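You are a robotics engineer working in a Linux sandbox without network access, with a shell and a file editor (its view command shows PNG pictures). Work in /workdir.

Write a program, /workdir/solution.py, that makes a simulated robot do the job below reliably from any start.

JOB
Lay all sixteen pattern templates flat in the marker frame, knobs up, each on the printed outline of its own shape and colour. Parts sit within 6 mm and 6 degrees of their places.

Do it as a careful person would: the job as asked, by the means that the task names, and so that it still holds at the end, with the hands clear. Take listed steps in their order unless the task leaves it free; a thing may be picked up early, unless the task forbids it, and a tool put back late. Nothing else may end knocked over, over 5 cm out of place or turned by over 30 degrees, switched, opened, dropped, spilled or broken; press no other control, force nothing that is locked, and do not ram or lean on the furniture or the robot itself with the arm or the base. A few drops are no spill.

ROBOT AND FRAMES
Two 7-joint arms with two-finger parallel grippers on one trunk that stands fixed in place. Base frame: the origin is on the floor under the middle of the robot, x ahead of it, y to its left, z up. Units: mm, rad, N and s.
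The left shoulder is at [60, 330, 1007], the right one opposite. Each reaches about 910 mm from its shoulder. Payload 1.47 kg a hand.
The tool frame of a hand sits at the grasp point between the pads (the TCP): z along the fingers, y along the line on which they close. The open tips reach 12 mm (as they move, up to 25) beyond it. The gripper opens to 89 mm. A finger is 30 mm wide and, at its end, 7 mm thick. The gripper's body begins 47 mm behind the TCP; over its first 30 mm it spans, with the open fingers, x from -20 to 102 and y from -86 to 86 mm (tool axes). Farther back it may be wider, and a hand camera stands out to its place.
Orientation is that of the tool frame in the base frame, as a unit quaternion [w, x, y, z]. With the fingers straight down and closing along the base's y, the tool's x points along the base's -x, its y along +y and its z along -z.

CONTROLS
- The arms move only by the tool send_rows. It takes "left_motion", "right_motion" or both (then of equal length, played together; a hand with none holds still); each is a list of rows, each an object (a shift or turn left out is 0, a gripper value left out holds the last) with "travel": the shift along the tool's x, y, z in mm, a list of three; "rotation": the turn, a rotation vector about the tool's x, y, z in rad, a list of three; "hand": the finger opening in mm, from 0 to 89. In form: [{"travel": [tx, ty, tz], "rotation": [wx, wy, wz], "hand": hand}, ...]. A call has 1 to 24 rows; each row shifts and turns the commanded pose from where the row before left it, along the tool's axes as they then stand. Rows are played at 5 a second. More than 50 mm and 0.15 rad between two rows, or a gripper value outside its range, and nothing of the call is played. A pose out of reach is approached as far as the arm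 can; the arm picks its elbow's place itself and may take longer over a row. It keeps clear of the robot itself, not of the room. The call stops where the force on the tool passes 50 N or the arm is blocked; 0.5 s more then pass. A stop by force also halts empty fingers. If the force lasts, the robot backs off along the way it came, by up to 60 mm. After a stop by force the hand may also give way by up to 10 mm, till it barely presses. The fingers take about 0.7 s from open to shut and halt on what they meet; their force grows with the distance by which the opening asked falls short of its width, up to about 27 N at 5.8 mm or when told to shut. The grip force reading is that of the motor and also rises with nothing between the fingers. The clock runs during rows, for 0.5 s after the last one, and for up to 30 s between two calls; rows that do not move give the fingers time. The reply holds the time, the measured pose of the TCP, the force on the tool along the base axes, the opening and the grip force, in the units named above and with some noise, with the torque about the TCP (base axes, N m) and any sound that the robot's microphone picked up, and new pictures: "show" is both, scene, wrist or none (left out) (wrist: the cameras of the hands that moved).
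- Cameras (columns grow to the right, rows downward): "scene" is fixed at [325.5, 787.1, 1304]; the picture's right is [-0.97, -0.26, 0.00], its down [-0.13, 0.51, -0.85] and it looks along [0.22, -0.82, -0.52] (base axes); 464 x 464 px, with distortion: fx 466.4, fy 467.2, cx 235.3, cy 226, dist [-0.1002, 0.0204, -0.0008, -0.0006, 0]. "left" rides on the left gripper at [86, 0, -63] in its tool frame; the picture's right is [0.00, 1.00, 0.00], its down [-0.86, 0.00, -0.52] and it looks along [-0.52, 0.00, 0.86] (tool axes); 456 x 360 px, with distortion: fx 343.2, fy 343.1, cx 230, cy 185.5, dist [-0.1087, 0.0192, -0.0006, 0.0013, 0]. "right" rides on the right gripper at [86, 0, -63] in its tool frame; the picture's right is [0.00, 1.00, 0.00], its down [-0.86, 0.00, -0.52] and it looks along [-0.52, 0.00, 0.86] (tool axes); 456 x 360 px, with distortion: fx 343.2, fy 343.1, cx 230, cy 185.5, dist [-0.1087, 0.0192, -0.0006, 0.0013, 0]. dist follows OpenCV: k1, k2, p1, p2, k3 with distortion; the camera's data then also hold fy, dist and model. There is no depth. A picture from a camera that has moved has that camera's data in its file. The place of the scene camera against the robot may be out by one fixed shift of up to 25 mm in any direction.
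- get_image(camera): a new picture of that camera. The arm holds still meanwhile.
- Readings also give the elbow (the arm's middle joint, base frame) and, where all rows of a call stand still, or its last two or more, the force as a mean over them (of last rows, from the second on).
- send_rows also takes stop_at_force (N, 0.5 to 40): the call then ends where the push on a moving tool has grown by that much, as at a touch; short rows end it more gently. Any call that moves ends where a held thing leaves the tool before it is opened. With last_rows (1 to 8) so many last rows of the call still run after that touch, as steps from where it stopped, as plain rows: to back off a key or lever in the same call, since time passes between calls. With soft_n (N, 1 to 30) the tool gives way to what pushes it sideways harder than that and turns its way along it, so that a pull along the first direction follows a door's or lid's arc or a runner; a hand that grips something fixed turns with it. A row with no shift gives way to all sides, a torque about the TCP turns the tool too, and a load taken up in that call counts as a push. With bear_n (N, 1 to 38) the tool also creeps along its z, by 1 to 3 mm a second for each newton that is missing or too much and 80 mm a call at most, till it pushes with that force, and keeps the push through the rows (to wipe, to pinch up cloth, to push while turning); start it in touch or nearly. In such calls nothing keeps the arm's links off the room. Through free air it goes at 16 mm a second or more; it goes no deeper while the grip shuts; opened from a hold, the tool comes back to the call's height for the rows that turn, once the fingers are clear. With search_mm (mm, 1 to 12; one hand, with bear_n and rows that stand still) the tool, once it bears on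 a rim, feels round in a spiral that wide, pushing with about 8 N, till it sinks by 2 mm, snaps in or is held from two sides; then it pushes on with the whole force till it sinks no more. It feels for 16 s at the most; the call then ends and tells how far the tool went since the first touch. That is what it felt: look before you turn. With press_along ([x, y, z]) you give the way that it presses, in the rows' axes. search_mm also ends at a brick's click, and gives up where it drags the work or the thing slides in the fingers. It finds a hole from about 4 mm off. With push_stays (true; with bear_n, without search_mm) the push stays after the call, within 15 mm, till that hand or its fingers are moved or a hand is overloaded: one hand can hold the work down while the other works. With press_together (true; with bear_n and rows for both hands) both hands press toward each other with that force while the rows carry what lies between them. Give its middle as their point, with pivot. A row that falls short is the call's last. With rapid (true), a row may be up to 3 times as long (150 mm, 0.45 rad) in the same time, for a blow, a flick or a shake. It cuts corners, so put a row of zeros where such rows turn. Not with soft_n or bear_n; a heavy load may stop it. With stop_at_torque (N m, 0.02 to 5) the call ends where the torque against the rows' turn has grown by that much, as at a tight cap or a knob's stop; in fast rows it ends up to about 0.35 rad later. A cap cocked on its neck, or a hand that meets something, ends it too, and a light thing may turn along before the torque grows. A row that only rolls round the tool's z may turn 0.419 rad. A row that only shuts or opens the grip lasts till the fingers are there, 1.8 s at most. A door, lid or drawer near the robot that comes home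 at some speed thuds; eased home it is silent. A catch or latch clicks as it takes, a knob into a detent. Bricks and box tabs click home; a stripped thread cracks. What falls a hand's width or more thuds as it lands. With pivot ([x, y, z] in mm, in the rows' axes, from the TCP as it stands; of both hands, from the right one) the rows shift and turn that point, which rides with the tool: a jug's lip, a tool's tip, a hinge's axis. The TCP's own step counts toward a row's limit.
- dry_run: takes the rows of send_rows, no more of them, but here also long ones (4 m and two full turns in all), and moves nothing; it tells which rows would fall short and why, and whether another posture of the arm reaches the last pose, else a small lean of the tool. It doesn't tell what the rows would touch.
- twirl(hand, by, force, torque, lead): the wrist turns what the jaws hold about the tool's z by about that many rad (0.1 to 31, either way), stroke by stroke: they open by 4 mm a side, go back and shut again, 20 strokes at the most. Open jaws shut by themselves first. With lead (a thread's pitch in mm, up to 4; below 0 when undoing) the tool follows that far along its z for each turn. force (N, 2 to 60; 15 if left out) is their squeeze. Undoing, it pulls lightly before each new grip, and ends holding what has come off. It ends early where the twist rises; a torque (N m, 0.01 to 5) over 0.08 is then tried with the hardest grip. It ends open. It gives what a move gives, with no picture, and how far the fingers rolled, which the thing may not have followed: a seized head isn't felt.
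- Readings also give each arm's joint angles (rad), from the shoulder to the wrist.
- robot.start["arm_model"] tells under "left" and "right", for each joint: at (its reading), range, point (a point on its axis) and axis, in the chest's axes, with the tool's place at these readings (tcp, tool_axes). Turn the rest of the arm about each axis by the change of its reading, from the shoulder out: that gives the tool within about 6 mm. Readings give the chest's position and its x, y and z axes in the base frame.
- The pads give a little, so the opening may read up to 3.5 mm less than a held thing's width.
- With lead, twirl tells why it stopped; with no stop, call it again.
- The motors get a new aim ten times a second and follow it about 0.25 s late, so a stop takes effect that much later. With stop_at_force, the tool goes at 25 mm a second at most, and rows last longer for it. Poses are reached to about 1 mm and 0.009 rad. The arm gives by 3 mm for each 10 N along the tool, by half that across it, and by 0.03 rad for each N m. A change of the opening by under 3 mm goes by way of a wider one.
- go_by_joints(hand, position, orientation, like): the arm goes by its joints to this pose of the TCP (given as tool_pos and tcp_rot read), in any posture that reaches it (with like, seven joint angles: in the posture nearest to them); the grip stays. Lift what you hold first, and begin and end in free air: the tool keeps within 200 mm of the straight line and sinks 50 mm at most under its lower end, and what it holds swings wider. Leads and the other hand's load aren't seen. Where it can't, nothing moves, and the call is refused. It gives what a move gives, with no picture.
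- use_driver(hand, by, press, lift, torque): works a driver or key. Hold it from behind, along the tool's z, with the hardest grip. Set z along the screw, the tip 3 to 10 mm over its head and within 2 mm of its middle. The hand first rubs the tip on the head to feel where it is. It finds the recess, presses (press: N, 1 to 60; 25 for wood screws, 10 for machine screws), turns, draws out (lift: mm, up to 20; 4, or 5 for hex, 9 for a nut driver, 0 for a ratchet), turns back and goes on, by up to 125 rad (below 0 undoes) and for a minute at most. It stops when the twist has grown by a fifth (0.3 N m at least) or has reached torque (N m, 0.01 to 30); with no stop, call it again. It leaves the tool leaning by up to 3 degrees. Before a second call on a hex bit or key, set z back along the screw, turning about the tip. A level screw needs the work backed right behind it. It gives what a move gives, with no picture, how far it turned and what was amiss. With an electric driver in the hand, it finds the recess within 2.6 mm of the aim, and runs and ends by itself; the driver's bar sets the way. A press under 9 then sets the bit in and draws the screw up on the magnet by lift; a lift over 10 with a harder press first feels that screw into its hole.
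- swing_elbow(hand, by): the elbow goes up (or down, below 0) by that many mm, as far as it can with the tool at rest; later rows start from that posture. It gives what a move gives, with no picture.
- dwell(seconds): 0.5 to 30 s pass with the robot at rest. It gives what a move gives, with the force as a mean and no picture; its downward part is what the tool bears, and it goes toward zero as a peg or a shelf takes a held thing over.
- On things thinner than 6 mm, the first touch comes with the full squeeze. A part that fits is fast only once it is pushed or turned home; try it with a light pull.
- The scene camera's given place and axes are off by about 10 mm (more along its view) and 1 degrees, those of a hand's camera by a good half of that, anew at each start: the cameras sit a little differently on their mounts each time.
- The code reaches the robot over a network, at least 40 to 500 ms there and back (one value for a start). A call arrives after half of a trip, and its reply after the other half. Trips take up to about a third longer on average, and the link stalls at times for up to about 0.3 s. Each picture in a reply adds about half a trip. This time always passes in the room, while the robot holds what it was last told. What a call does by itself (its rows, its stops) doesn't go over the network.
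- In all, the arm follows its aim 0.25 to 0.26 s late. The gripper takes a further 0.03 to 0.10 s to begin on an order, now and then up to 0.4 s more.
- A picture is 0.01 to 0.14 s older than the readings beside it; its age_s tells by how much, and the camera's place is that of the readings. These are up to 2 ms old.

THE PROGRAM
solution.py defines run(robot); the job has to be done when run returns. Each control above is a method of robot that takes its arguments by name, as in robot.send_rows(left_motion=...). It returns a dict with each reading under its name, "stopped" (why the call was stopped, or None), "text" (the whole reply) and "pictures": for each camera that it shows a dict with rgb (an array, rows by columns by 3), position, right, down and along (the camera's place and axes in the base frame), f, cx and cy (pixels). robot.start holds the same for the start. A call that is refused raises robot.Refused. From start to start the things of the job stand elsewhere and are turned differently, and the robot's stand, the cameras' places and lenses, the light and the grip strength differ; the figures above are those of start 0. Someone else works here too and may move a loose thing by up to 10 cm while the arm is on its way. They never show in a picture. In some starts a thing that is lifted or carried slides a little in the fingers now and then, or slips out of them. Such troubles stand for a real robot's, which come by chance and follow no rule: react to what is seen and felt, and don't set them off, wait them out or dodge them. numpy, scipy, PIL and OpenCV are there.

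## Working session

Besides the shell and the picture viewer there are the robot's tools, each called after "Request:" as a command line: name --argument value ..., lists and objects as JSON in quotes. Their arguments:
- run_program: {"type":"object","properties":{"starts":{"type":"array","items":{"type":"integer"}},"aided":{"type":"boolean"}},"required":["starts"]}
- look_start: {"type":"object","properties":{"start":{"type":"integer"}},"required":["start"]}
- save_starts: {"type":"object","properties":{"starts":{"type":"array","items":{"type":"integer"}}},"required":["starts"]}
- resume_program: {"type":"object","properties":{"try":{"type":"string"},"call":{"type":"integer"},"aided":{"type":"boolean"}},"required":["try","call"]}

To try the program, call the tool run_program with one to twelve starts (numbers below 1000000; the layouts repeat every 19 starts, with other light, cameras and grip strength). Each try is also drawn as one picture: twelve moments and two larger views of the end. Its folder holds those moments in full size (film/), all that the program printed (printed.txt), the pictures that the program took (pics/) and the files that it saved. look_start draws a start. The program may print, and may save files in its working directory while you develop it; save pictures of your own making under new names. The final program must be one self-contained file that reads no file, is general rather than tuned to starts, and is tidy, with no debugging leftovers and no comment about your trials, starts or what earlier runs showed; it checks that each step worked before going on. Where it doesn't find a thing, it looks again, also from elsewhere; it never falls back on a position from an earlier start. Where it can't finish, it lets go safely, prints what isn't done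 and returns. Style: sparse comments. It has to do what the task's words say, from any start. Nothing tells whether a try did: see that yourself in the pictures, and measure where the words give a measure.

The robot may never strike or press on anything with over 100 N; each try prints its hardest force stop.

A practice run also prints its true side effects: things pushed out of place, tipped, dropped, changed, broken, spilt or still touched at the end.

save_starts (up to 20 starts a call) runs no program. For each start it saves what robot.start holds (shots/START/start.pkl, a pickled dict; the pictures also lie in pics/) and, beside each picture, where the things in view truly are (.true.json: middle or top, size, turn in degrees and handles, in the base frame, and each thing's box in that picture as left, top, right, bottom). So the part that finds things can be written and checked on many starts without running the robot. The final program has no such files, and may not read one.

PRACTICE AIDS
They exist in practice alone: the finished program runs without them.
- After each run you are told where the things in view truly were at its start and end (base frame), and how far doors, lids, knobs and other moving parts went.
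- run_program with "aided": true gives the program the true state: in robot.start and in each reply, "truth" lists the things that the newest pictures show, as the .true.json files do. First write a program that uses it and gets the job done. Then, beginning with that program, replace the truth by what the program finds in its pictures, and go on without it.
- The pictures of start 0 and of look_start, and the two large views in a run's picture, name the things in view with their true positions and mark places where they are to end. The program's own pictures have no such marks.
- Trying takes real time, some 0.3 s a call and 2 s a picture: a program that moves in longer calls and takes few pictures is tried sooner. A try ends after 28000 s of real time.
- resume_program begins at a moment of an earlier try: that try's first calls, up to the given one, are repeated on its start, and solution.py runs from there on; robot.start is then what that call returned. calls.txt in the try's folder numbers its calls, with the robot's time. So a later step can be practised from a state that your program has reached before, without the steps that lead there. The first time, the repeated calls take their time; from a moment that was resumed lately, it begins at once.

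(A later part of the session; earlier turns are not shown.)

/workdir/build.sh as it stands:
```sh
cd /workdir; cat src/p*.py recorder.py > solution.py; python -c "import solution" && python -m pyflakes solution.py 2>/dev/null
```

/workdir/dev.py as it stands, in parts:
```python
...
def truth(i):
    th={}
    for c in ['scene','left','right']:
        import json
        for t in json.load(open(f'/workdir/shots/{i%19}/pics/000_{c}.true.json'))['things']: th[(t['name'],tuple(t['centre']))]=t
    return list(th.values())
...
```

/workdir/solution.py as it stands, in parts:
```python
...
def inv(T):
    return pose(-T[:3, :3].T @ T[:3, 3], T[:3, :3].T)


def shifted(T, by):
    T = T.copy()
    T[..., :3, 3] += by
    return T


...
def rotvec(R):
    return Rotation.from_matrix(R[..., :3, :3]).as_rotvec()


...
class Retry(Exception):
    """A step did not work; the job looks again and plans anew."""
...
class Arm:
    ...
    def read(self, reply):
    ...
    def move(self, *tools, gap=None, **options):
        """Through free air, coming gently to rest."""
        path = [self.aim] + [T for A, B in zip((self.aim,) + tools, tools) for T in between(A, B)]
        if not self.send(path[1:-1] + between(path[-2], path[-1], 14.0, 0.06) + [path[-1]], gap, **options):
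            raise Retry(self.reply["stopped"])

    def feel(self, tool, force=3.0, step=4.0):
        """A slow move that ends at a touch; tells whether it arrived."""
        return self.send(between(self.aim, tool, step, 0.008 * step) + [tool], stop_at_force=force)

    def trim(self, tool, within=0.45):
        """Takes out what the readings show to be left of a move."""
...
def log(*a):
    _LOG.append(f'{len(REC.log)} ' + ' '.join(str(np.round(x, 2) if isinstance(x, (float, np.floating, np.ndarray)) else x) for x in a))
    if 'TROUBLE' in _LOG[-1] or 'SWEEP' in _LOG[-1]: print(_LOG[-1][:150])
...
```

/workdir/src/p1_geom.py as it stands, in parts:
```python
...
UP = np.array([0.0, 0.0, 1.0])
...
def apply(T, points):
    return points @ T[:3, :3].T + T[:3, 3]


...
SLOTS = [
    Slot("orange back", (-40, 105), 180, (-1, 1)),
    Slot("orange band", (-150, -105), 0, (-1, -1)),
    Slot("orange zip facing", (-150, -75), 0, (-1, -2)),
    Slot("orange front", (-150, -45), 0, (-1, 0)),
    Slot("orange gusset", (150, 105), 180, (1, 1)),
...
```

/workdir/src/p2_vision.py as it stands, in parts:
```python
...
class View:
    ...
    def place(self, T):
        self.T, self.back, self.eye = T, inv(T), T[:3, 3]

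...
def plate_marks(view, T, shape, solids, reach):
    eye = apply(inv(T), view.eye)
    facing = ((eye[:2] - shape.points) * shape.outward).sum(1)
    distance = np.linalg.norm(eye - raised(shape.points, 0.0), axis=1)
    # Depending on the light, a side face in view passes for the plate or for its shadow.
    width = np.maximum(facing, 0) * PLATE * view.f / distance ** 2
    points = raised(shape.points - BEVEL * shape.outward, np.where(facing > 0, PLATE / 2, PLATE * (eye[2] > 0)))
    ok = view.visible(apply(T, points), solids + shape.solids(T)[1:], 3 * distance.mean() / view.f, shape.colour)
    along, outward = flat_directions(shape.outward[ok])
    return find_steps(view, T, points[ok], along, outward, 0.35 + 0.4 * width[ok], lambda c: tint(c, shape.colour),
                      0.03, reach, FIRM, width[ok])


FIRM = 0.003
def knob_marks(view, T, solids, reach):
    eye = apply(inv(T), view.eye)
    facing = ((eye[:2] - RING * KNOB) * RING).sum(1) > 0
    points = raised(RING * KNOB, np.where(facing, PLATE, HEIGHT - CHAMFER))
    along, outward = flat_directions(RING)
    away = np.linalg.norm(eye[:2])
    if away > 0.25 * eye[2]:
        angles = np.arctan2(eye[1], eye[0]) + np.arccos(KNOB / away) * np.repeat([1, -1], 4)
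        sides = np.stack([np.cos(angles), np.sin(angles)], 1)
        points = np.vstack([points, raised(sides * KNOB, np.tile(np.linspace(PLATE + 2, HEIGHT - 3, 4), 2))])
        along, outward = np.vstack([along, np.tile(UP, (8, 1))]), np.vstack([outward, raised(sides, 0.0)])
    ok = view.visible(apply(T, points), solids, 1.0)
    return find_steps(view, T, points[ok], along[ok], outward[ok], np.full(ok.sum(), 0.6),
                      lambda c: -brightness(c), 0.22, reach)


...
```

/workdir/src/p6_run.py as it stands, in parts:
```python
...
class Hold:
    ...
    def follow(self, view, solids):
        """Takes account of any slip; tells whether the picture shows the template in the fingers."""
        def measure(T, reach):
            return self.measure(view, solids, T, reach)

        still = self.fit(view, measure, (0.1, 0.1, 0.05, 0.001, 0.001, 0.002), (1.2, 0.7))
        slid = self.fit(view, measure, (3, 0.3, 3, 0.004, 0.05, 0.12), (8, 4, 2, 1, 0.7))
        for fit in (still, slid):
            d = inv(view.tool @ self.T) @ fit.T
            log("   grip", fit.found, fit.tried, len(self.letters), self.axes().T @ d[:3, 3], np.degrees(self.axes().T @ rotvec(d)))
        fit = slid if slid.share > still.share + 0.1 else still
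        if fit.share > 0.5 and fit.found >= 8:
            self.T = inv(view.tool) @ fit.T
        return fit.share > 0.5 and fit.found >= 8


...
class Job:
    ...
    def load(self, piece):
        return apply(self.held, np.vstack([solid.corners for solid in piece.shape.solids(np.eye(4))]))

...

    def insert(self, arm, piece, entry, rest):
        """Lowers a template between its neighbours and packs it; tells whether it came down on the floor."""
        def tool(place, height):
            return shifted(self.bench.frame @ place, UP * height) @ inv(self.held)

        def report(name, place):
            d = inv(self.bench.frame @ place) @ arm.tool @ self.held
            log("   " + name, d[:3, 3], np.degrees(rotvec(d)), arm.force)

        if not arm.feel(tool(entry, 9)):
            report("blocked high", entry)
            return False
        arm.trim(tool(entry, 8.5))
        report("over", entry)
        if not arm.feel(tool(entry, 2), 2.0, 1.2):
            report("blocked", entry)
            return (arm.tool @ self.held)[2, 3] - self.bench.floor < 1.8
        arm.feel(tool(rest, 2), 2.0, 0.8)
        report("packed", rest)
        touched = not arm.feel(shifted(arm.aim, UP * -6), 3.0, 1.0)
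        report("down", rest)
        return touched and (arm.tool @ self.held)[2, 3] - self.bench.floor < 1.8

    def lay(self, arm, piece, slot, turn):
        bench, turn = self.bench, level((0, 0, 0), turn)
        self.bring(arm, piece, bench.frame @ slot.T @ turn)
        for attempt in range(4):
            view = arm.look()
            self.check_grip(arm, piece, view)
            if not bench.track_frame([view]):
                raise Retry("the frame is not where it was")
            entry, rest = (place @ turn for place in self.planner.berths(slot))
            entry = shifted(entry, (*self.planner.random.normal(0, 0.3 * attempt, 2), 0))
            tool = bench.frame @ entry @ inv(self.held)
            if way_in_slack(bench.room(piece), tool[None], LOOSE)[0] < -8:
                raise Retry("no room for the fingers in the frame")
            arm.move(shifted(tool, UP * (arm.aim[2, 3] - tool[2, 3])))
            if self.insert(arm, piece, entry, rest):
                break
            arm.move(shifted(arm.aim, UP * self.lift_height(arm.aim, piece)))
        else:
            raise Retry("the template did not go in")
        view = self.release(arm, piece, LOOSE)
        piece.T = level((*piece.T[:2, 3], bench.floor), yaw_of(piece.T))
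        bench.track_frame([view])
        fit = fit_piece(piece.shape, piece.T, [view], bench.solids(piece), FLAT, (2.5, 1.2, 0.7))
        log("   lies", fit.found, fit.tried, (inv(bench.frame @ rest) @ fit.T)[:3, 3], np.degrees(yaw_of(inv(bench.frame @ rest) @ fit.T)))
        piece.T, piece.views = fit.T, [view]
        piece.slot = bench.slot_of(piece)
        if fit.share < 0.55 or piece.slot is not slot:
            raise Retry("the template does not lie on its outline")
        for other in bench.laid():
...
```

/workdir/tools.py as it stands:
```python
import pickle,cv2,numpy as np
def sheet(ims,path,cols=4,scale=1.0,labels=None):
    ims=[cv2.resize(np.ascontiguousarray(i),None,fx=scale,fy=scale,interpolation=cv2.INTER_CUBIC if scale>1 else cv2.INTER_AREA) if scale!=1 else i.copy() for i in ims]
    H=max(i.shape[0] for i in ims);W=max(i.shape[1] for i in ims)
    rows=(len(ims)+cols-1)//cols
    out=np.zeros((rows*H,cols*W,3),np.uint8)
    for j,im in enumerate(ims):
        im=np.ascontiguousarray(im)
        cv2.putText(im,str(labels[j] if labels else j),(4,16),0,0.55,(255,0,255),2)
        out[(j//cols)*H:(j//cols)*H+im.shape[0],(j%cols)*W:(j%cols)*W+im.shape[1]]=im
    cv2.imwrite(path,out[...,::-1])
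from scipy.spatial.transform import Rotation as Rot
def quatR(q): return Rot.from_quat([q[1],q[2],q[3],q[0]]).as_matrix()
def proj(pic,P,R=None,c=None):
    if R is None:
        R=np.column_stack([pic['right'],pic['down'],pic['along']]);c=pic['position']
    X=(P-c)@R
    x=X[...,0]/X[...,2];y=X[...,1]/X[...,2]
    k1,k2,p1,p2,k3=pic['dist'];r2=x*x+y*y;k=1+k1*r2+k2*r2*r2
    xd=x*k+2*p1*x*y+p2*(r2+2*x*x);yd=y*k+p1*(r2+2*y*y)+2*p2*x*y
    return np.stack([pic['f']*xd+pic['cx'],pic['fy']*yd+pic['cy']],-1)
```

```bash
cd /workdir; cat t3.py t2.py dev.py ctxlib.py lg.py; ls runs; sed -n 1,80p runs/011_start5/log.txt
```

```text
from dev import *
import dev
dev.DEBUG=len(sys.argv)<4
for i in map(int,sys.argv[1:]):
    st,V,F=calibrated(i)
    t=time.time()
    m=Map(V,752,2)
    b=spot_board(m,np.radians(np.arange(-5,5.1,0.5)));w=spot_wall(Map(V,740,1.5),F[0,3]+110)
    t1=time.time()
    P=find_pieces(V,[],rim_solids(F),740,lambda p:p[0]<w[1]+20 and abs(p[1]-b[1][1])<600 and p[0]>w[1]-470)
    print(i,'board',round(b[0]),b[1]-F[:2,3],np.degrees(b[2]).round(1),'wall',np.round(w,3),'n',len(P),round(t1-t,1),round(time.time()-t1,1))
    tr=truth(i)[1:]
    for p in P:
        c=apply(p.T,np.array([0,0,11.5]))
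        k=min(tr,key=lambda k:np.linalg.norm(np.array(k['centre'])-c))
        d=np.linalg.norm(np.array(k['centre'])-c)
        zt=k["foot_top_z"][0]; zz=apply(p.T,raised(p.shape.outline,0.))[:,2].min()
        bad=(d<12 and abs(zz-zt)>2.5) or d<12 and not k['name'].startswith(p.shape.name) or d<12 and abs(np.degrees(tilt_of(p.T))-k["tilt"])>3 or p.misfit>2.0
        if dev.DEBUG or bad: print('   ',p.shape.name,p.T[:3,3],'yaw',np.degrees(yaw_of(p.T)).round(1),'tilt',np.degrees(tilt_of(p.T)).round(1),'mis',round(p.misfit,2),round(p.fit.share,2),'|',(k['name'][:-9],k["yaw"],k["tilt"],zt) if d<12 else '')
    pickle.dump((b,w,[(p.shape.name,p.T) for p in P]),open(f'cal/p{i}.pkl','wb'))
from dev import *
for i in map(int,sys.argv[1:]):
    st,V,gains=survey(i)
    s,p,yaw=spot_frame(Map(V[:4],760,5),np.radians(np.arange(-180,180,4)))
    F=level((*p,760),yaw)
    tr=truth(i)[0]
    t=time.time();G={'left':[],'right':[]}
    for j,v in enumerate(V):
        if j<4 or np.linalg.norm(v.eye-F[:3,3])>280: continue
        G[v.hand].append(fit_frame(v,F,[],(20,20,12,0.03,0.03,0.1),(12,7,3.5,1.5)))
    F,M,res=fit_mounts(list(G.values()),F)
    M=dict(zip(G,M))
    e=[]
    for v in V: v.calibrate(M[v.hand],gains[v.hand])
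    for j,v in enumerate(V):
        f=fit_frame(v,F,[],(5,5,0.01,0.0001,0.0001,0.03),(3,1.5))
        if f.found>150: e.append(np.r_[(f.T[:3,3]-F[:3,3])[:2],np.degrees(wrap(yaw_of(f.T)-yaw_of(F))),j])
    e=np.array(e)
    print(i,round(time.time()-t,1),F[:3,3],np.degrees(yaw_of(F)).round(1),tr['centre'],tr['yaw'],round(res,2),'rms',np.sqrt((e[2:,:3]**2).mean(0)),'max',abs(e[2:,:3]).max(0),e[:2,:2].ravel())
    pickle.dump((F,M),open(f'cal/{i}.pkl','wb'))
import pickle,sys,time,glob
from tools import sheet,quatR
for f in sorted(glob.glob('/workdir/src/p*.py')): exec(compile(open(f).read(),f,'exec'))
np.set_printoptions(suppress=True,linewidth=170,precision=2)
def mkview(r,h):
    return View(r['pictures'][h],pose(r[h+'_tool_pos'],quatR(r[h+'_tcp_rot'])),r[h+'_finger_gap'])
def truth(i):
    th={}
    for c in ['scene','left','right']:
        import json
        for t in json.load(open(f'/workdir/shots/{i%19}/pics/000_{c}.true.json'))['things']: th[(t['name'],tuple(t['centre']))]=t
    return list(th.values())
import re,os
def rundir(i): return [d for d in sorted(glob.glob(f'/workdir/runs/00[789]_start{i}'))][-1]
def survey(i):
    L=pickle.load(open(rundir(i)+'/log.pkl','rb'))
    out=[(h,mkview(L['start'],h)) for h in('left','right')]
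    for k,kw,r in L['log']:
        for h in r['pictures']: out.append((h,mkview(r,h)))
    first=out[:4]
    gains={h:72/mat_shade([v for g,v in first if g==h]) for h in('left','right')}
    m0=pose(CAMERA[:3,:3].T@CAMERA[:3,3])
    for h,v in out: v.calibrate(m0,gains[h]); v.hand=h
    return L['start'],[v for h,v in out],gains
def calibrated(i):
    st,V,gains=survey(i)
    F,M=pickle.load(open(f'/workdir/cal/{i}.pkl','rb'))
    for v in V: v.calibrate(M[v.hand],gains[v.hand])
    return st,V,F
def log(*a):
    print(*[np.round(x,2) if isinstance(x,(float,np.floating,np.ndarray)) else x for x in a])
class FakeRobot:
    def __init__(s,st): s.start=st
def bench_of(i):
    st=pickle.load(open(f'/workdir/shots/{i}/start.pkl','rb'))
    F,M=pickle.load(open(f'/workdir/cal/{i}.pkl','rb'));b,w,P=pickle.load(open(f'/workdir/cal/p{i}.pkl','rb'))
    B=Bench(FakeRobot(st));B.frame=F;B.floor=F[2,3];B.board=level((*b[1],752),b[2]);B.wall=(w[1]+6,w[2])
    B.pieces=[Piece(SHAPES[n],T) for n,T in P]
    for p in B.pieces:
        if tilt_of(p.T)<0.06: p.T=level((*p.T[:2,3],752 if within(B.board,BOARD_HALF,p.T[:3,3]) else 740),yaw_of(p.T))
    return B
from dev import *
def loadrun(r):
    d=glob.glob(f'runs/{r}*')[0]
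    L=pickle.load(open(d+'/log.pkl','rb'))['log'];C=pickle.load(open(d+'/ctx.pkl','rb'))
    def view(n):
        r=L[n-1][2];h=list(r['pictures'])[0];v=mkview(r,h);v.calibrate(*C['mounts'][h]);v.hand=h;return v
    return L,C,view
def osolids(e,rim=True): return [s for n,T in e['others'] for s in SHAPES[n].solids(T)]+(rim_solids(e['frame']) if rim else [])
def overlay(v,shape,T,marks=(),half=60,k=4,centre=None):
    c=v.project(apply(T,UP*10)) if centre is None else centre
    M=np.array([[k,0,(half-c[0])*k],[0,k,(half-c[1])*k]],float)
    im=cv2.warpAffine((255*(np.clip(v.rgb,0,255)/255)**0.6).astype(np.uint8),M,(2*half*k,2*half*k),flags=cv2.INTER_CUBIC)
    f=lambda p:np.rint((p*k+M[:,2])*8).astype(np.int32)
    a=np.linspace(0,2*np.pi,40);ring=np.stack([np.cos(a),np.sin(a)],1)
    for o,z in((shape.rim,0.),(shape.rim,PLATE),(ring*KNOB,PLATE),(ring*KNOB,HEIGHT)):
        for p in f(v.project(apply(T,raised(o,z)))): cv2.circle(im,tuple(p),8,(255,255,0),-1,cv2.LINE_AA,3)
    for m in marks:
        for p in f(m.pixel): cv2.circle(im,tuple(p),12,(0,255,255),-1,cv2.LINE_AA,3)
    return im
# condensed log: one line per move, details only where something is off
import sys,glob,re
import numpy as np
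def nums(s): return [float(x) for x in re.findall(r'-?\d+\.?\d*(?:e-?\d+)?',s)]
for d in sorted(glob.glob(f'runs/{sys.argv[1]}*')):
    L=open(d+'/log.txt').read().split('\n');print('==',d,[l for l in L if l.startswith('real')])
    blocks=[[]]
    for l in L:
        if re.match(r'\d+ (orange|teal) ',l): blocks.append([])
        blocks[-1].append(l)
    for l in blocks[0]:
        if 'calib' in l or 'no view' in l or 'REFUSED' in l: print(l[:150])
    print('found',sum('found' in l for l in blocks[0]))
    for b in blocks[1:]:
        odd=[];g=[l for l in b if ' grip ' in l]
        for l in b[1:]:
            n=nums(l)
            if any(k in l for k in('TROUBLE','blocked','touched','STOPPED','REFUSED','SWEEP','found','not conf','no view','putting','set down')): odd.append(l)
            elif ' hold ' in l and (n[1]<0.75*n[2] or max(map(abs,n[3:6]))>1 or abs(n[8])>1.5): odd.append(l)
            elif ' down ' in l and not -1.2<n[3]<0.6: odd.append(l)
            elif ' lies ' in l and (n[1]<0.65*n[2] or max(map(abs,n[3:5]))>1.6 or abs(n[6])>1.5): odd.append(l)
            elif ' place ' in l and (n[3]<0.8 or max(map(abs,n[4:7]))>1.5): odd.append(l)
            elif ' frame ' in l and (n[1]<0.7*n[2] or max(map(abs,n[3:5]))>1.2): odd.append(l)
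            elif ' berths ' in l and n[3]<0.9: odd.append(l)
            elif ' laid ' in l and (n[3]>0.6 or n[4]>1.8 or n[5]<0.7*n[6]): odd.append(l)
        for a,c in zip(g[::2],g[1::2]):
            n,m=nums(a),nums(c)
            if n[1]<0.8*n[2] or max(map(abs,m[4:7]))>1.0 or max(map(abs,m[7:]))>1.5: odd+=[a,c]
        if odd or 'slot [' in b[0] or nums(b[0])[-1]>2:
            print(b[0][:110])
            for l in sorted(odd,key=lambda l:nums(l)[0]): print('    ',re.sub(r' +',' ',l)[:130])
002_start1
003_start12
004_start12
005_start4
005_start9
006_start8
007_start12
007_start8
008_start0
008_start1
008_start2
008_start3
008_start4
008_start5
008_start6
008_start7
008_start9
009_start10
009_start11
009_start13
009_start14
009_start15
009_start16
009_start17
009_start18
010_start1
011_start0
011_start2
011_start5
011_start8
29 calibration [ 659.6  -125.66  760.21] 0.24 [3, 4]
66    frame 1957 1984 [ 0.02 -0.03] 0.0
66    found orange back [782.28 278.64 751.46] -77.53 12.57 0.78
66    found orange front [ 741.02 -338.6   752.21] 90.65 0.0 0.64
66    found orange gusset [ 511.22 -321.03  752.21] -68.53 0.0 0.55
66    found orange flap [ 643.15 -464.9   752.21] 90.63 0.0 0.68
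66    found orange gusset [526.87 194.2  752.2 ] -156.35 0.0 0.99
66    found orange zip facing [ 448.58 -461.85  751.2 ] -107.68 24.08 1.06
66    found orange tab [ 466.28 -593.08  740.21] 65.58 0.0 1.0
66    found orange tab [628.81 349.3  749.3 ] -86.83 32.02 1.54
66    found teal back [ 732.55 -468.7   752.21] 90.64 0.0 0.56
66    found orange band [599.9  102.51 752.21] -87.84 0.0 0.77
66    found teal zip facing [456.59 346.9  750.92] -54.26 16.85 1.04
66    found teal front [761.49  66.72 752.21] -0.35 0.0 0.59
66    found teal flap [ 763.6  -557.51  740.21] -7.04 0.0 1.11
66    found teal gusset [664.67 254.62 752.21] 7.88 0.0 0.68
66    found teal gusset [ 544.98 -431.18  752.21] -89.34 0.0 0.81
66    found teal band [665.72 121.37 752.21] -84.61 0.0 0.64
66 orange back left slot 0 lean 50.0 cost 2.0
69    place 539 547 0.98 [-0.15 -0.08 -0.08] 12.97
73    gripped 13.6 [ 0.52  0.08 -0.59]
73    hold 75 75 [-0.09  0.26 -0.06] [-0.02 -0.27 -0.05]
78    grip 75 75 0 [-0.19  0.    0.02] [-0.01  0.04  0.02]
78    grip 75 75 0 [-0.18  0.   -0.02] [-0.02  0.29  0.  ]
78    frame 391 394 [-0.15  0.15] -0.02
78    berths [ 1.5 -1.5] 2.5 [-0.9  0.9] 0.1
82    over [-0.01  0.15  8.73] [-0.2  -0.03 -0.17] [-0.4  0.7 -0.7]
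84    packed [ 0.18 -0.16  3.19] [0.14 0.11 0.05] [ 0.  -0.1 -0.5]
85    down [-0.43 -0.1  -0.41] [0.14 0.11 0.05] [ 1.1 -0.4  0.1]
88    frame 373 374 [ 0.02 -0.18] -0.01
88    lies 80 83 [-0.29  0.15  0.  ] 0.58
88 orange band left slot 1 lean 10.0 cost 0.0
92    place 362 368 0.98 [-0.    0.43 -0.65] 0.54
97    gripped 13.3 [-2.56  0.32 -0.22]
97    hold 62 65 [ 0.46  0.26 -0.01] [-0.01  0.04 -0.08]
102    grip 60 69 2 [-0.11  0.01 -0.01] [ 0.    0.   -0.03]
102    grip 66 69 2 [-0.31  0.07  0.21] [ 0.11  1.01 -0.23]
102    frame 102 105 [-0.04  0.1 ] 0.04
102    berths [1.35 1.5 ] 2.47 [-1.05 -0.9 ] 0.07
107    over [-0.55 -0.26  8.47] [-0.01 -0.01  0.16] [-0.8  0.  -1.4]
109    packed [-0.25  0.59  1.57] [-0.01 -0.01  0.16] [ 0.6 -1.1  0.1]
110    down [-0.14  0.5   0.07] [-0.01 -0.01  0.16] [ 1.8 -0.5  1.1]
113    frame 251 258 [-0.07  0.05] 0.03
113    lies 45 66 [-0.58  1.23 -0.  ] -0.04
113 orange zip facing right slot 2 lean 20.0 cost 0.53
117    place 332 389 0.99 [-0.03  0.04 -0.87] 22.72
122    gripped 13.9 [-1.62  1.23 -0.54]
122    hold 69 78 [-0.24  0.01  0.84] [-0.02  0.84  0.21]
126    grip 75 78 0 [-0.03  0.08  0.03] [ 0.02  0.   -0.01]
126    grip 75 78 0 [-0.07  0.04  0.12] [0.13 0.28 0.05]
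126    frame 163 188 [ 0.06 -0.04] 0.15
126    berths [1.5 1.8] 2.44 [-0.9 -0.6] 0.04
130    over [-0.34 -0.3   9.21] [-0.11  0.02 -0.21] [-0.4  0.4 -0.4]
132    packed [-0.02  0.26  3.61] [-0.11 -0.14 -0.18] [ 0.2 -0.1 -0.3]
133    down [-0.34 -0.95 -0.39] [-0.1   0.04 -0.12] [ 0.7  0.5 -0.4]
136    frame 245 281 [ 0.09 -0.06] -0.27
136    lies 54 63 [-0.41 -1.73 -0.  ] 0.14
136 orange front right slot 3 lean 10.0 cost 0.0
139    place 451 455 0.99 [ 0.05  0.06 -0.66] 0.74
143    gripped 13.8 [-0.08 -0.42 -1.11]
143    hold 69 71 [ 0.09  0.16 -0.02] [-0.03  0.01  0.18]
148    grip 32 37 4 [-0.    0.02  0.01] [ 0.    0.01 -0.04]
148    grip 33 37 4 [-0.23 -0.09  0.38] [ 0.01  0.4  -0.29]
148    frame 209 225 [ 0.13 -0.21] 0.04
148    berths [ 1.35 -0.9 ] 2.29 [-0.9 -0. ] 0.1
153    over [1.04 0.26 8.59] [-0.06 -0.1   0.13] [-0.1  0.8  0.1]
155    packed [0.41 0.86 2.08] [-0.06  0.01  0.13] [-0.7  0.4  0. ]
156    down [ 0.77 -0.01  0.28] [-0.06  0.01  0.13] [ 0.1  0.1 -0.1]
159    frame 261 281 [-0.11  0.11] 0.0
159    lies 73 78 [ 0.71  0.01 -0.  ] 0.01
159 orange gusset right slot 4 lean 30.0 cost 0.2
162    place 401 423 0.94 [ 0.08  0.01 -0.73] 0.06
167    gripped 14.1 [ 0.99  1.81 -2.65]
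167    hold 54 66 [-0.43  0.3  -0.01] [ 0.08 -0.01  0.14]
171    grip 56 66 0 [-0.2  -0.17  0.04] [-0.01 -0.01  0.03]
171    grip 55 66 0 [-0.29 -0.19  0.5 ] [-0.04  0.14  0.08]
171    frame 87 87 [-0.24  0.39] -0.12
171    berths [-1.5 -1.5] 2.5 [0.9 0.9] 0.1
176    over [-0.04 -0.53  8.38] [-0.31  0.27  0.08] [ 0.2  0.8 -0.5]
178    packed [-0.17  0.01  1.48] [-0.4   0.21  0.11] [-0.2  0.4 -0.7]
```

```bash
cd /workdir; cat t15.py t14.py; (timeout 550 python t3.py 0 1 2 3 4 5 6 7 8 9 > t3a.txt 2>&1 &  timeout 550 python t3.py 10 11 12 13 14 15 16 17 18 > t3b.txt 2>&1; wait); cat t3a.txt t3b.txt
```

```text
from dev import *
d=glob.glob(f'runs/{sys.argv[1]}*')[0]
D=pickle.load(open(d+'/log.pkl','rb'));L=D['log']
K={h:Kinematics(D['start'],h) for h in('left','right')}
def P(r,h): return pose(r[h+'_tool_pos'],quatR(r[h+'_tcp_rot']))
C={h:P(D['start'],h) for h in K};Q={h:np.array(D['start'][h+'_joint angles']) for h in K}
for i,(k,kw,r) in enumerate(L,1):
    if k=='dry_run' or 'refused' in r: continue
    h='left' if 'left_motion' in kw or kw.get('hand')=='left' else 'right'
    c0=C[h]
    if k=='go_by_joints': C[h]=pose(kw['position'],quatR(kw['orientation']))
    else:
        for row in kw[h+'_motion']: C[h]=C[h]@pose(row['travel'],row['rotation'])
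    M=P(r,h);q=np.array(r[h+'_joint angles'])
    if r['stopped']: C[h]=M
    J=K[h].forward(q[None])[1][0]
    e=np.r_[(M-C[h])[:3,3]/300,rotvec(M[:3,:3]@C[h][:3,:3].T)]
    free=[0,1,3,4,5,6]
    if int(sys.argv[2])<=i<=int(sys.argv[3]): print(i,k[:2],h[0],'by',np.round((C[h]-c0)[:3,3],1),'err',np.round(e[:3]*300,1),'dq',np.rint((q-Q[h])*1000).astype(int),'eq',np.round(np.linalg.solve(J[free].T,e)*1000,1),'S' if r['stopped'] else '')
    Q[h]=q
from dev import *
import glob
d=glob.glob(f'runs/{sys.argv[1]}*')[0]
L=pickle.load(open(d+'/log.pkl','rb'))['log']
for i in range(int(sys.argv[2]),int(sys.argv[3])+1):
    k,kw,r=L[i-1]
    h='left' if 'left_motion' in kw or kw.get('hand')=='left' else 'right'
    if k=='dry_run' or 'refused' in r: print(i,k,r.get('refused') or r['text'][:200]);continue
    R=quatR(r[h+'_tcp_rot']);rows=kw.get(h+'_motion',[])
    tr=R@sum((np.array(x['travel']) for x in rows),np.zeros(3))
    print(i,k[:4],h[0],'t',r['t'],len(rows),'by',tr,np.array(r[h+'_tool_pos']),'gap',r[h+'_finger_gap'],r[h+'_wrist_force'],kw.get('stop_at_force',''),(r['stopped'] or '')[:60])
0 board 62770 [12.34 -1.42] -1.0 wall [ 34.37 845.     0.  ] n 16 9.4 24.1
    teal gusset [616.37 391.19 748.02] yaw 56.7 tilt 15.1 mis 0.92 0.99 | ('teal gusset', 56.0, 16, 737.0)
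1 board 63749 [11.71 -0.5 ] -1.0 wall [ 33.58 744.5    0.  ] n 16 8.0 18.8
2 board 62238 [11.78 -0.23] 0.0 wall [ 32.44 845.     0.  ] n 16 7.2 18.3
3 board 66884 [10.65 -1.01] 1.5 wall [ 32.34 744.5    0.  ] n 16 6.0 14.3
4 board 61609 [-90.55   8.5 ] -0.5 wall [ 26.45 744.5    0.  ] n 16 4.4 11.5
5 board 62800 [-45.55  29.62] 1.0 wall [ 33.41 845.     0.  ] n 16 9.5 14.2
    orange zip facing [ 448.62 -462.23  751.32] yaw 72.4 tilt 25.8 mis 0.76 0.99 | ('orange zip facing', -106.0, 22, 740.0)
6 board 50362 [-54.05  -5.68] -0.5 wall [ 32.88 744.5    0.  ] n 15 9.0 16.2
    teal gusset [ 443.37 -503.12  743.88] yaw -155.5 tilt 0.9 mis 0.85 1.0 | ('teal gusset', -156.0, 0, 740.0)
    orange band [355.63 226.62 752.07] yaw -43.4 tilt 4.7 mis 1.16 0.94 | ('orange band', 137.0, 0, 752.0)
7 board 61013 [-41.54   5.92] -1.0 wall [ 30.09 843.5    0.  ] n 16 7.9 17.3
8 board 71418 [10.57  0.66] -1.5 wall [ 32.93 894.5    0.  ] n 16 7.6 20.8
    teal back [ 655.56 -561.19  740.28] yaw -83.3 tilt 3.9 mis 2.18 0.75 | ('teal back', -83.0, 0, 740.0)
    teal gusset [ 853.76 -407.45  749.74] yaw -20.4 tilt 27.9 mis 1.4 0.96 | ('teal gusset', -23.0, 30, 734.0)
9 board 65676 [12.65  1.47] 0.5 wall [ 31.14 744.5    0.  ] n 16 7.3 6.3
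    teal zip facing [340.34 263.99 748.62] yaw 102.7 tilt 2.1 mis 0.7 1.0 | ('teal zip facing', 103.0, 0, 752.0)
10 board 58898 [10.93 -1.12] 1.0 wall [ 31.08 794.     0.  ] n 16 9.8 23.6
11 board 64600 [11.99 -1.93] -1.0 wall [ 32.01 744.5    0.  ] n 16 8.3 17.3
    teal band [707.73  12.87 748.23] yaw 130.2 tilt 13.4 mis 0.87 1.0 | ('teal band', -51.0, 14, 738.0)
12 board 68348 [12.13 -0.72] -0.5 wall [ 33.74 744.5    0.  ] n 16 7.0 18.1
13 board 64968 [11.27  0.8 ] -0.5 wall [ 34.51 744.5    0.  ] n 16 8.4 14.9
14 board 74259 [11.   -1.12] -0.5 wall [ 32.04 845.     0.  ] n 16 8.2 18.4
15 board 63550 [11.49 -1.65] -1.0 wall [ 27.12 794.     0.  ] n 16 9.2 19.5
16 board 62501 [12.64 -0.04] -3.0 wall [ 30.76 744.5    0.  ] n 15 9.3 14.2
    teal gusset [ 353.6  -353.36  742.34] yaw -127.7 tilt 1.1 mis 1.04 1.0 | ('teal gusset', -128.0, 0, 752.0)
17 board 70412 [11.85  0.82] 0.0 wall [ 29.43 744.5    0.  ] n 16 7.3 14.3
18 board 61708 [  8.77 -47.07] 0.0 wall [ 28.8 894.5   0. ] n 16 7.3 16.8
    orange zip facing [ 596.09 -593.99  741.98] yaw 3.6 tilt 4.5 mis 1.12 0.95 | ('orange zip facing', 4.0, 0, 740.0)
```

```bash
cd /workdir; cat > t17.py <<'E'
from dev import *
for i in map(int,sys.argv[1:]):
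    b,w,P=pickle.load(open(f'cal/p{i}.pkl','rb'))
    for k in truth(i)[1:]:
        if min(np.linalg.norm(apply(T,UP*11.5)-k['centre']) for n,T in P)>12: print(i,k['name'],k['centre'],k['tilt'],k['yaw'],w[1])
    from collections import Counter
    print(Counter(s.shape.name for s in SLOTS)-Counter(n for n,T in P))
E
python t17.py 6 16; python t15.py 011_start5 76 140
```

```text
6 teal zip facing template [351.0, 330.0, 763.0] 0 4.0 744.5
Counter({'teal zip facing': 1})
Counter({'orange tab': 1})
76 se l by [-120.9 -185.5   19.7] err [ 2.  -0.2  0.2] dq [ -498   -17   820   139   593   184 -1491] eq [ 0.7  5.4 -7.3  1.6  0.2 -5. ] 
77 se l by [ -89.4 -137.1  -32.5] err [1.3 1.  0.5] dq [-179  349  287  349 -143 -622 -689] eq [ -0.2  -4.    2.7  30.5  -5.9 -27.3] 
78 se l by [0. 0. 0.] err [1.4 1.1 0.5] dq [0 0 0 0 0 0 0] eq [ -0.2  -4.3   2.7  32.7  -5.8 -29.3] 
79 se l by [ 1.2 -1.3  0. ] err [1.7 0.7 0.2] dq [ 7  4 -2 -8  2  4  0] eq [  0.3  -0.7  -1.   21.4  -2.9 -19.6] 
80 se l by [  0.  -0. -15.] err [-0.3 -0.3  0.8] dq [ 19  21 -26  -4  -9 -25 -11] eq [ 0.6 -3.   4.2 12.3 -7.  -8.6] 
81 se l by [ 0.3  0.3 -1.3] err [ 0.1 -0.7  0.1] dq [ 3  3 -2 -9 -1 13 -3] eq [ 2.  -0.  -2.7 -2.6  3.   3.1] 
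82 se l by [-0.3  0.4  0.6] err [ 0.1 -0.9  0.4] dq [-1 -2  0  0  1  0  2] eq [ 4.2 -3.3 -4.8  2.8  8.3 -0.8] 
83 se l by [ 0.  -0.  -6.5] err [-1.2 -0.8  0.4] dq [  5  11 -12   7  -5 -23  -4] eq [ -3.9   7.8  -0.9 -59.7  -1.5  50.9] 
84 se l by [-2.2  2.6 -0. ] err [-0.2 -0.4  1.3] dq [-12  -2   3  11  -2   0  -2] eq [  4.7 -12.    6.2  50.2  -6.1 -39.2] 
85 se l by [ 0.4 -0.5 -2.3] err [0. 0. 0.] dq [ 5  5 -5 -5 -1 -4 -3] eq [-0. -0. -0.  0.  0.  0.] S
86 se l by [0. 0. 0.] err [-0.1  0.   0. ] dq [0 0 0 0 0 0 0] eq [ -4.5   8.5  -3.9 -55.2   2.4  46.6] 
87 se l by [-10.3  53.   44.6] err [-0.9  2.3 -0.4] dq [-253  -73  145  151   -2   91  -19] eq [-6.6 -4.4  8.3  5.7 -4.1 -5.6] 
88 se l by [0. 0. 0.] err [-0.8  2.1 -0.5] dq [0 0 0 0 0 0 0] eq [-6.7 -1.7  6.8 -3.2 -3.   1.3] 
89 se l by [ -5.6  -0.  160.3] err [0.2 0.2 0.9] dq [-208 -169  382  -47  131  290  124] eq [ -1.5 -11.    1.   17.8  -2.8 -10. ] 
90 go l by [  0.  101.4   0. ] err [ 0.2  0.9 -0.4] dq [ 1325  -547 -1569  -618   478  1016 -1727] eq [-1.6 -0.9  2.4 -0.3 -1.7 -0.9] 
91 se l by [  64.6   -0.  -144.5] err [-1.   1.1  0.7] dq [ -56  316   28  -69  -11 -243  -52] eq [-1.1 -6.2  8.  -0.2 -2.1 -0.4] 
92 se l by [0. 0. 0.] err [-1.1  1.   0.6] dq [0 0 0 1 0 0 0] eq [-0.9 -6.3  8.5 -0.1 -2.5 -0.3] 
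93 se l by [ -6.5  -1.6 -37.4] err [-1.5  0.4 -0.6] dq [ 26  28 -24  68  23 -96 -14] eq [ 0.4 -4.6  9.7 -0.  -5.4 -0.7] 
94 se l by [ 1.5 -0.4  0.6] err [-0.4  0.3 -1.1] dq [  0   9   0 -13   0   5   0] eq [ 0.  -0.7  4.4 -0.4 -4.2 -1.3] 
95 se l by [ -4.3  -1.3 -25.6] err [ 1.4  1.4 -0.5] dq [ -2  30   7  26   0 -56  -2] eq [-2.7  3.3 -4.2 -1.2  0.7 -3. ] 
96 se l by [-1.  -0.3 -5.9] err [ 0.9  1.5 -0.9] dq [  0   3   1  12   0 -15  -1] eq [-2.5  2.2 -1.  -1.  -1.4 -3.2] 
97 se l by [0. 0. 0.] err [ 0.9  1.5 -0.9] dq [0 0 0 0 0 0 1] eq [-2.5  2.2 -1.  -1.  -1.4 -3.2] 
98 se l by [-4.   0.  39.8] err [-0.8  1.4 -0.8] dq [ -3 -77   7   7  -9  68  14] eq [-1.4 -3.6  8.4 -0.6 -5.1 -2.6] 
100 se l by [ -42.2 -306.7    0. ] err [-0.2  0.7  0.3] dq [ 527  353 -176 -539  164  -77 1838] eq [ 0.5 -4.6  7.7 -0.9 -3.7  2.7] 
101 se l by [0. 0. 0.] err [-0.3  0.7  0.6] dq [ 0 -2  0  0  0  0  0] eq [ 0.7 -5.4  8.1 -1.  -3.5  2.8] 
102 se l by [0. 0. 0.] err [-0.3  0.7  0.5] dq [0 0 0 0 0 0 0] eq [ 0.7 -5.2  8.2 -1.  -3.6  2.8] 
103 se l by [ 1.5  1.5 -0. ] err [-1.   0.5  0.5] dq [-2 -2  0  3  2 -2 -3] eq [ 1.9 -7.6 12.5 -0.8 -5.4  2. ] 
104 se l by [ -0.  -0. -23.] err [-0.3  0.5 -1.3] dq [ -3  32   9  12   2 -45  -7] eq [ 0.8 -2.2  8.1  0.2 -6.3  1.1] 
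105 se l by [-1.3 -0.1  0.1] err [ 0.1  0.4 -0.2] dq [ 1 -4  0  6  0  0  1] eq [ 0.2 -2.2  4.8 -0.7 -3.6  4.5] 
106 se l by [-0.4  0.1 -1.2] err [ 0.5  0.5 -0.3] dq [-1  2  3 -2 -2  0 -8] eq [-1.1 -0.8  2.7  2.3 -2.7 -5.2] 
107 se l by [-0.4 -0.1  0.1] err [-0.1  0.3 -0.3] dq [ 3 -3 -3  9  0 -5  8] eq [ 0.2 -2.8  6.5  1.9 -5.1 -1.7] 
108 se l by [-0.   0.  -6.5] err [-0.3  0.6  0.2] dq [ -2   7   3   5   2 -13  -1] eq [ 0.4 -5.3  9.7  1.9 -5.7 -2.1] 
109 se l by [-2.6 -2.2 -0. ] err [ 0.3  1.1 -0.7] dq [ 30   3 -47   2  45   4 -16] eq [-0.4 -3.9  9.7  2.5 -6.9 -3.7] 
110 se l by [ 0.4  1.  -2.2] err [0. 0. 0.] dq [-2  3  4 -2 -1 -2  0] eq [-0. -0.  0.  0.  0.  0.] S
111 se l by [0. 0. 0.] err [-1.  -0.2 -0.1] dq [ 2 -3  0  5  0 -3  2] eq [ 1.9 -2.9  5.6  0.  -2.7  0.6] 
112 se l by [-2.4 11.9 68.9] err [-2.2  0.6  1. ] dq [  -2 -143   -7   52  -28   90    7] eq [  3.7 -11.5  17.4  -1.1  -6.    0.5] 
113 se l by [0. 0. 0.] err [-2.4  0.5  0.8] dq [0 0 0 0 0 0 0] eq [  4.1 -11.7  18.3  -1.   -6.7   0.6] 
114 go l by [-253.8  660.8  136.5] err [-0.9  0.3  0. ] dq [-1419 -1587   197  1466  -311   240   701] eq [-7.3 -0.9  0.2  6.   2.4 -7.7] 
115 go r by [ 132.2   -1.3 -139.8] err [-0.   0.4  0.1] dq [  31  610   75  -54  225 -580 2870] eq [ 0.5 -0.9  0.8  1.4 -0.1 -2.3] 
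116 se r by [ 0.  0. -5.] err [-0.1  0.4 -0.9] dq [  2  14   0   6   4 -17  -4] eq [ 0.7  1.1  2.1  1.9 -3.3 -3.2] 
117 se r by [0. 0. 0.] err [-0.   0.2 -0.7] dq [ 0 -1  0  0  0  0  0] eq [ 0.3  1.2  1.2  1.7 -2.6 -3.4] 
118 se r by [  4.8   4.6 -38.2] err [-1.2 -1.2 -0.7] dq [ 12 111  10   3 -11 -98  18] eq [-4.5  1.   1.1  3.1 -0.1 -7.5] 
119 se r by [1.2 1.2 0.7] err [-0.3 -1.3 -0.4] dq [ 2  0  2 -3 -1  2  7] eq [-4.8  3.  -3.1  4.7  3.5 -9.2] 
120 se r by [  1.6   2.7 -25.8] err [-0.   0.1  0.8] dq [ 10  68   7   8  15 -79  -7] eq [-1.3 -1.4 -2.4  4.6  6.8 -5.4] 
121 se r by [ 0.4  0.6 -6. ] err [ 0.7 -0.5 -0.1] dq [  2  25   0  -1   6 -21  -4] eq [-1.9  3.6 -5.3  4.7  4.8 -6.5] 
122 se r by [0. 0. 0.] err [ 0.7 -0.5  0. ] dq [ 0 -2  0  0 -2  0  0] eq [-1.3  3.  -4.7  1.1  3.9 -2.7] 
123 se r by [-4.   0.1 53.2] err [ 1.3 -1.2  1.8] dq [   0 -153  -16  -20  -32  173   32] eq [-3.5  2.4 -9.8  2.8 10.4 -5.3] 
125 se r by [126.  290.8 -11.7] err [-1.3  0.5 -1.2] dq [ 564  532  292 -675 -720  417 -503] eq [ 0.9 -0.7  4.9  0.  -3.3  1.4] 
126 se r by [0. 0. 0.] err [-1.2  0.3 -0.9] dq [ 0 -2  0  0  1  0  0] eq [ 0.6 -2.7  7.3 -1.6 -5.6  4.2] 
127 se r by [ 1.9  1.4 -0. ] err [-0.7  0.6 -1. ] dq [  3   9  -2 -12  -1   5  -2] eq [ 1.1  0.   3.2 -1.2 -3.3  6.1] 
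128 se r by [  0.  -0. -23.] err [ 0.9  0.5 -0.4] dq [ 11  44 -18   3 -21 -42  21] eq [ 0.6  3.2 -3.7 -1.4  0.2  3.8] 
129 se r by [-2.2 -1.6 -0.3] err [ 0.3  0.2 -0.8] dq [ -4 -11   2  18  -2  -8  -5] eq [ 0.9  1.2  1.2 -5.3 -2.8  2.9] 
130 se r by [0.6 0.3 0.4] err [-0.  -0.  -0.1] dq [ 0  0 -2 -4  3  5  5] eq [ 1.5  0.5 -0.  -4.4  1.4  5.6] 
131 se r by [-0.   0.  -6.5] err [0.1 0.  0.8] dq [  4  11  -3   0  -5 -11   5] eq [ 1.8 -0.8 -0.9 -3.2  3.2  4.5] 
132 se r by [-2.6 -2.2  0. ] err [0.2 0.5 0.8] dq [-4 -9  0 16  2 -7  0] eq [ 2.5 -1.4  0.4 -5.3  0.8  7.1] 
133 se r by [-0.1 -0.7 -3.2] err [0. 0. 0.] dq [ 0  3 -4  3 -4 -8  2] eq [ 0. -0. -0. -0. -0. -0.] S
134 se r by [0. 0. 0.] err [-0.8  0.2  0.5] dq [-3 -1  2  4  6 -2 -5] eq [-1.8 -5.3  6.5  5.  -6.2 -6. ] 
135 se r by [ 1.7 23.1 66.1] err [-0.8  0.5 -0.4] dq [ 33 -74  26 -94  68 157 -42] eq [-1.4 -3.9  6.5  4.5 -7.1 -4.3] 
136 se r by [0. 0. 0.] err [-0.8  0.3 -0.5] dq [0 2 0 0 0 0 0] eq [-1.8 -4.   7.   4.4 -7.6 -4.4] 
137 go r by [ 179.6 -203.9   -0.8] err [ 0.2 -0.   0.5] dq [ -274   419  -303  -714   614    56 -4077] eq [ 0.1  0.9 -3.  -0.4  2.2  3.4] 
138 se r by [-0.   0.  -4.5] err [ 0.6 -0.9 -0.3] dq [  0   7   0   3   0 -11  -2] eq [-0.7  1.9 -2.4 -1.8 -0.9  4.1] 
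139 se r by [0. 0. 0.] err [ 0.5 -0.8 -0.3] dq [ 0  0 -2  0  0  0  0] eq [-0.6  1.3 -1.4 -1.8 -1.4  4.2] 
140 se r by [ -0.    6.8 -37.4] err [-0.3 -0.7 -0.3] dq [  7  30   5  56   0 -85  -2] eq [-0.6 -2.5  5.5 -1.5 -4.4  3.3] 
```

```bash
cd /workdir; cat t16.py; for s in 0 2 5 8; do awk '/orange tab (left|right)/{p=1;print;next} /^[0-9]+ (orange|teal) /{p=0} p&&/hold|grip |lies|berths/' runs/011_start$s/log.txt | sed 's/  */ /g'; done
```

```text
from ctxlib import *
import collections
S=collections.defaultdict(list);sh=collections.defaultdict(list);low=[]
for r in sys.argv[1:]:
  L,C,view=loadrun(r)
  for e in C['ctx']:
    k=e['kind'];n=e['n1']
    if k=='pick':
        if e['held'] is None: continue
        n=max(i for i in range(e['n'],n+1) if L[i-1][2]['pictures'])
    if k=='check_grip' or not L[n-1][2]['pictures']: continue
    v=view(n);s=SHAPES[e['shape']];T=v.tool@e['held'] if k=='pick' else e['T']
    if k=='release':
        if T[2,3]<756 or tilt_of(T)>0.06: continue
        T=level((*T[:2,3],e['frame'][2,3]),yaw_of(T))
    if tilt_of(T)>0.01: continue
    f=fit_piece(s,T,[v],osolids(e),FLAT,(2.5,1.2,.7));T=f.T
    sh[k].append(f.share)
    if f.share<0.7: low.append((r,n,k,f.found,f.tried))
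    m,kn=f.marks;r0=m.residual(T)
    S[k,'knob']+=list(kn.residual(T))
    S[k,'far']+=list(r0[m.points[:,2]==PLATE]);S[k,'facing']+=list(r0[m.points[:,2]<PLATE]/m.sigma[m.points[:,2]<PLATE])
    if len(kn.points)>10:
        J=kn.jacobian(T)[:,:2];S[k,'knob shift mm'].append(np.linalg.norm(np.linalg.lstsq(J,kn.residual(T),rcond=None)[0]))
for k in sorted(S): print(k,len(S[k]),np.percentile(S[k],[2,10,50,90,98]))
for k in sh: print(k,'share',np.percentile(sh[k],[0,10,50,90]))
print(low)
192 orange tab left slot 6 lean 20.0 cost 0.3
200 hold 16 17 [ 0.47 -0.09 0.01] [0.01 0.14 0.26]
206 grip 14 17 0 [-0. 0.01 0. ] [-0. -0. 0.]
206 grip 18 18 0 [ 0.42 -0. -0.85] [ 0.01 -1.44 -0.81]
206 berths [-1.5 1.5] 2.5 [ 0.9 -0.9] 0.1
216 grip 18 18 0 [0.02 0.02 0. ] [-0. -0. -0.]
216 grip 19 19 0 [0.07 0.04 0.03] [ 0. -0.36 -0.49]
216 berths [-1.5 1.5] 2.5 [ 0.9 -0.9] 0.1
224 lies 35 35 [-0.25 0.04 -0. ] 0.87
224 orange tab left slot 7 lean 30.0 cost 0.35
232 hold 12 18 [ 0.19 -0.05 0. ] [ 0.01 -0. 0.2 ]
237 grip 13 18 0 [ 0.02 -0.04 -0. ] [ 0. -0. 0.01]
237 grip 15 18 0 [ 0.49 -0.16 -1.4 ] [-0. -1.77 0.75]
237 berths [-1.5 0.75] 2.5 [ 0.9 -1.5] 0.1
245 lies 42 42 [ 0.39 0.19 -0. ] -0.72
299 orange tab right slot 6 lean 10.0 cost 0.0
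306 hold 18 21 [0.53 0.1 0. ] [-0. -0. 0.2]
311 grip 21 21 0 [-0.1 -0.05 -0.01] [ 0. -0. 0.01]
311 grip 21 21 0 [-0.95 -0.03 0.68] [ 0. 0.91 -1.05]
311 berths [-1.5 1.5] 2.5 [ 0.9 -0.9] 0.1
321 lies 42 43 [-1.4 0.19 -0. ] 0.04
321 orange tab right slot 7 lean 20.0 cost 0.01
328 hold 17 21 [ 0.54 -0.23 0.05] [-0. -0.04 0.33]
332 grip 16 19 0 [0.02 0.05 0.01] [ 0. 0. -0.01]
332 grip 15 19 0 [-0.99 0.23 2.31] [-0.02 -0.2 1.55]
332 berths [-1.5 0.75] 2.46 [ 0.9 -1.5] 0.1
341 lies 40 41 [ 0.05 -0.45 -0. ] 0.83
203 orange tab right slot 6 lean 30.0 cost 0.2
210 hold 13 18 [ 0.04 0.2 -0. ] [-0.01 -0. -0.6 ]
215 grip 16 18 0 [ 0.04 -0.01 0. ] [ 0. -0. 0.01]
215 grip 15 17 0 [-0.12 -0.08 0.52] [ 0. -0.02 0.46]
215 berths [-1.5 1.5] 2.5 [ 0.9 -0.9] 0.1
226 lies 34 36 [-0.42 1.02 0. ] 1.66
226 orange tab left slot [562.87 33.56 752.21] lean 10.0 cost 3.5
236 hold 20 24 [1.48 0.17 0.15] [ 0. 0.25 -2.07]
245 orange tab right slot 7 lean 30.0 cost 0.77
255 hold 17 18 [-0.26 0.14 -0. ] [-0.01 -0. -0.07]
260 grip 12 18 0 [ 0.05 -0. 0.01] [ 0. -0.01 -0. ]
260 grip 12 18 0 [ 0.18 -0.04 -0.16] [ 0.02 -0.59 0.12]
260 berths [-1.5 1.8] 2.5 [ 0.9 -0.6] 0.06
271 lies 40 40 [1.09 0.75 0. ] 0.05
214 orange tab right slot 6 lean 30.0 cost 0.54
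221 hold 15 19 [-0.13 0.19 -0. ] [-0. -0. 0.04]
225 grip 10 19 0 [-0.06 -0.03 -0.01] [ 0. -0. -0.]
225 grip 16 20 0 [ 0.08 0.17 -0.43] [ 0.03 -1.4 -3.19]
225 berths [-1.5 1.5] 2.5 [ 0.9 -0.9] 0.1
236 lies 35 37 [-0.7 0.99 -0. ] 2.24
236 orange tab left slot 7 lean 20.0 cost 0.3
245 hold 17 23 [-0.07 0.1 -0. ] [-0. -0. -0.01]
249 grip 17 21 0 [0.05 0. 0.01] [ 0. 0. -0.01]
249 grip 17 22 0 [-0.16 -0.22 1.01] [ 0.03 -0.71 -2.48]
249 berths [-1.5 1.8] 2.45 [ 0.9 -0.6] 0.02
257 lies 37 40 [0.08 0.21 0. ] 0.19
```

```bash
cd /workdir; python - <<'E'
p='src/p6_run.py';s=open(p).read()
a=s.index("    def insert(self, arm, piece, entry, rest):");b=s.index("    def lay(self, arm, piece, slot, turn):")
s=s[:a]+'''    def tool_for(self, place, height):
        return shifted(self.bench.frame @ place, UP * height) @ inv(self.held)

    def held_place(self, arm):
        return inv(self.bench.frame) @ arm.tool @ self.held

    def report(self, arm, name, place):
        d = self.held_place(arm)
        log("   " + name, (d - place)[:3, 3], np.degrees(rotvec(inv(place) @ d)), arm.force)

    def insert(self, arm, entry):
        """Lowers a template between its neighbours; tells whether it came down on the floor."""
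        if not arm.feel(self.tool_for(entry, 9)):
            self.report(arm, "blocked high", entry)
            return False
        arm.trim(self.tool_for(entry, 8))
        self.report(arm, "over", entry)
        touched = not arm.feel(self.tool_for(entry, -4), 2.5, 1.2)
        self.report(arm, "down" if self.held_place(arm)[2, 3] < 1.8 else "blocked", entry)
        return touched and self.held_place(arm)[2, 3] < 1.8

    def pack(self, arm, rest, toward):
        """Slides a template over the floor till it is no longer short of its place."""
        height = self.held_place(arm)[2, 3] + 0.5
        for _ in range(4):
            arm.aim = arm.tool
            arm.move(self.tool_for(shifted(rest, (*0.4 * toward, 0)), height))
            self.report(arm, "packed", rest)
            short = (rest - self.held_place(arm))[:2, 3]
            if (short * toward < 0.35).all() and abs(short).max() < 1.0:
                break

'''+s[b:]
s=s.replace("if self.insert(arm, piece, entry, rest):","if self.insert(arm, entry):")
s=s.replace('''            raise Retry("the template did not go in")
''','''            raise Retry("the template did not go in")
        self.pack(arm, rest, np.sign(slot.pack))
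''')
s=s.replace("fit = slid if slid.share > still.share + 0.1 else still","fit = slid if slid.share > still.share + 0.1 + 2.5 / (still.tried + 1) else still")
open(p,'w').write(s)
p='src/p2_vision.py';s=open(p).read()
s=s.replace("FIRM = 0.003\ndef knob_marks","def knob_marks").replace("0.03, reach, FIRM, width[ok])","0.03, reach, 0.003, width[ok])")
open(p,'w').write(s)
E
sh build.sh; python -c "import ast;ast.parse(open('solution.py').read())"
```

```text
(no output)
```

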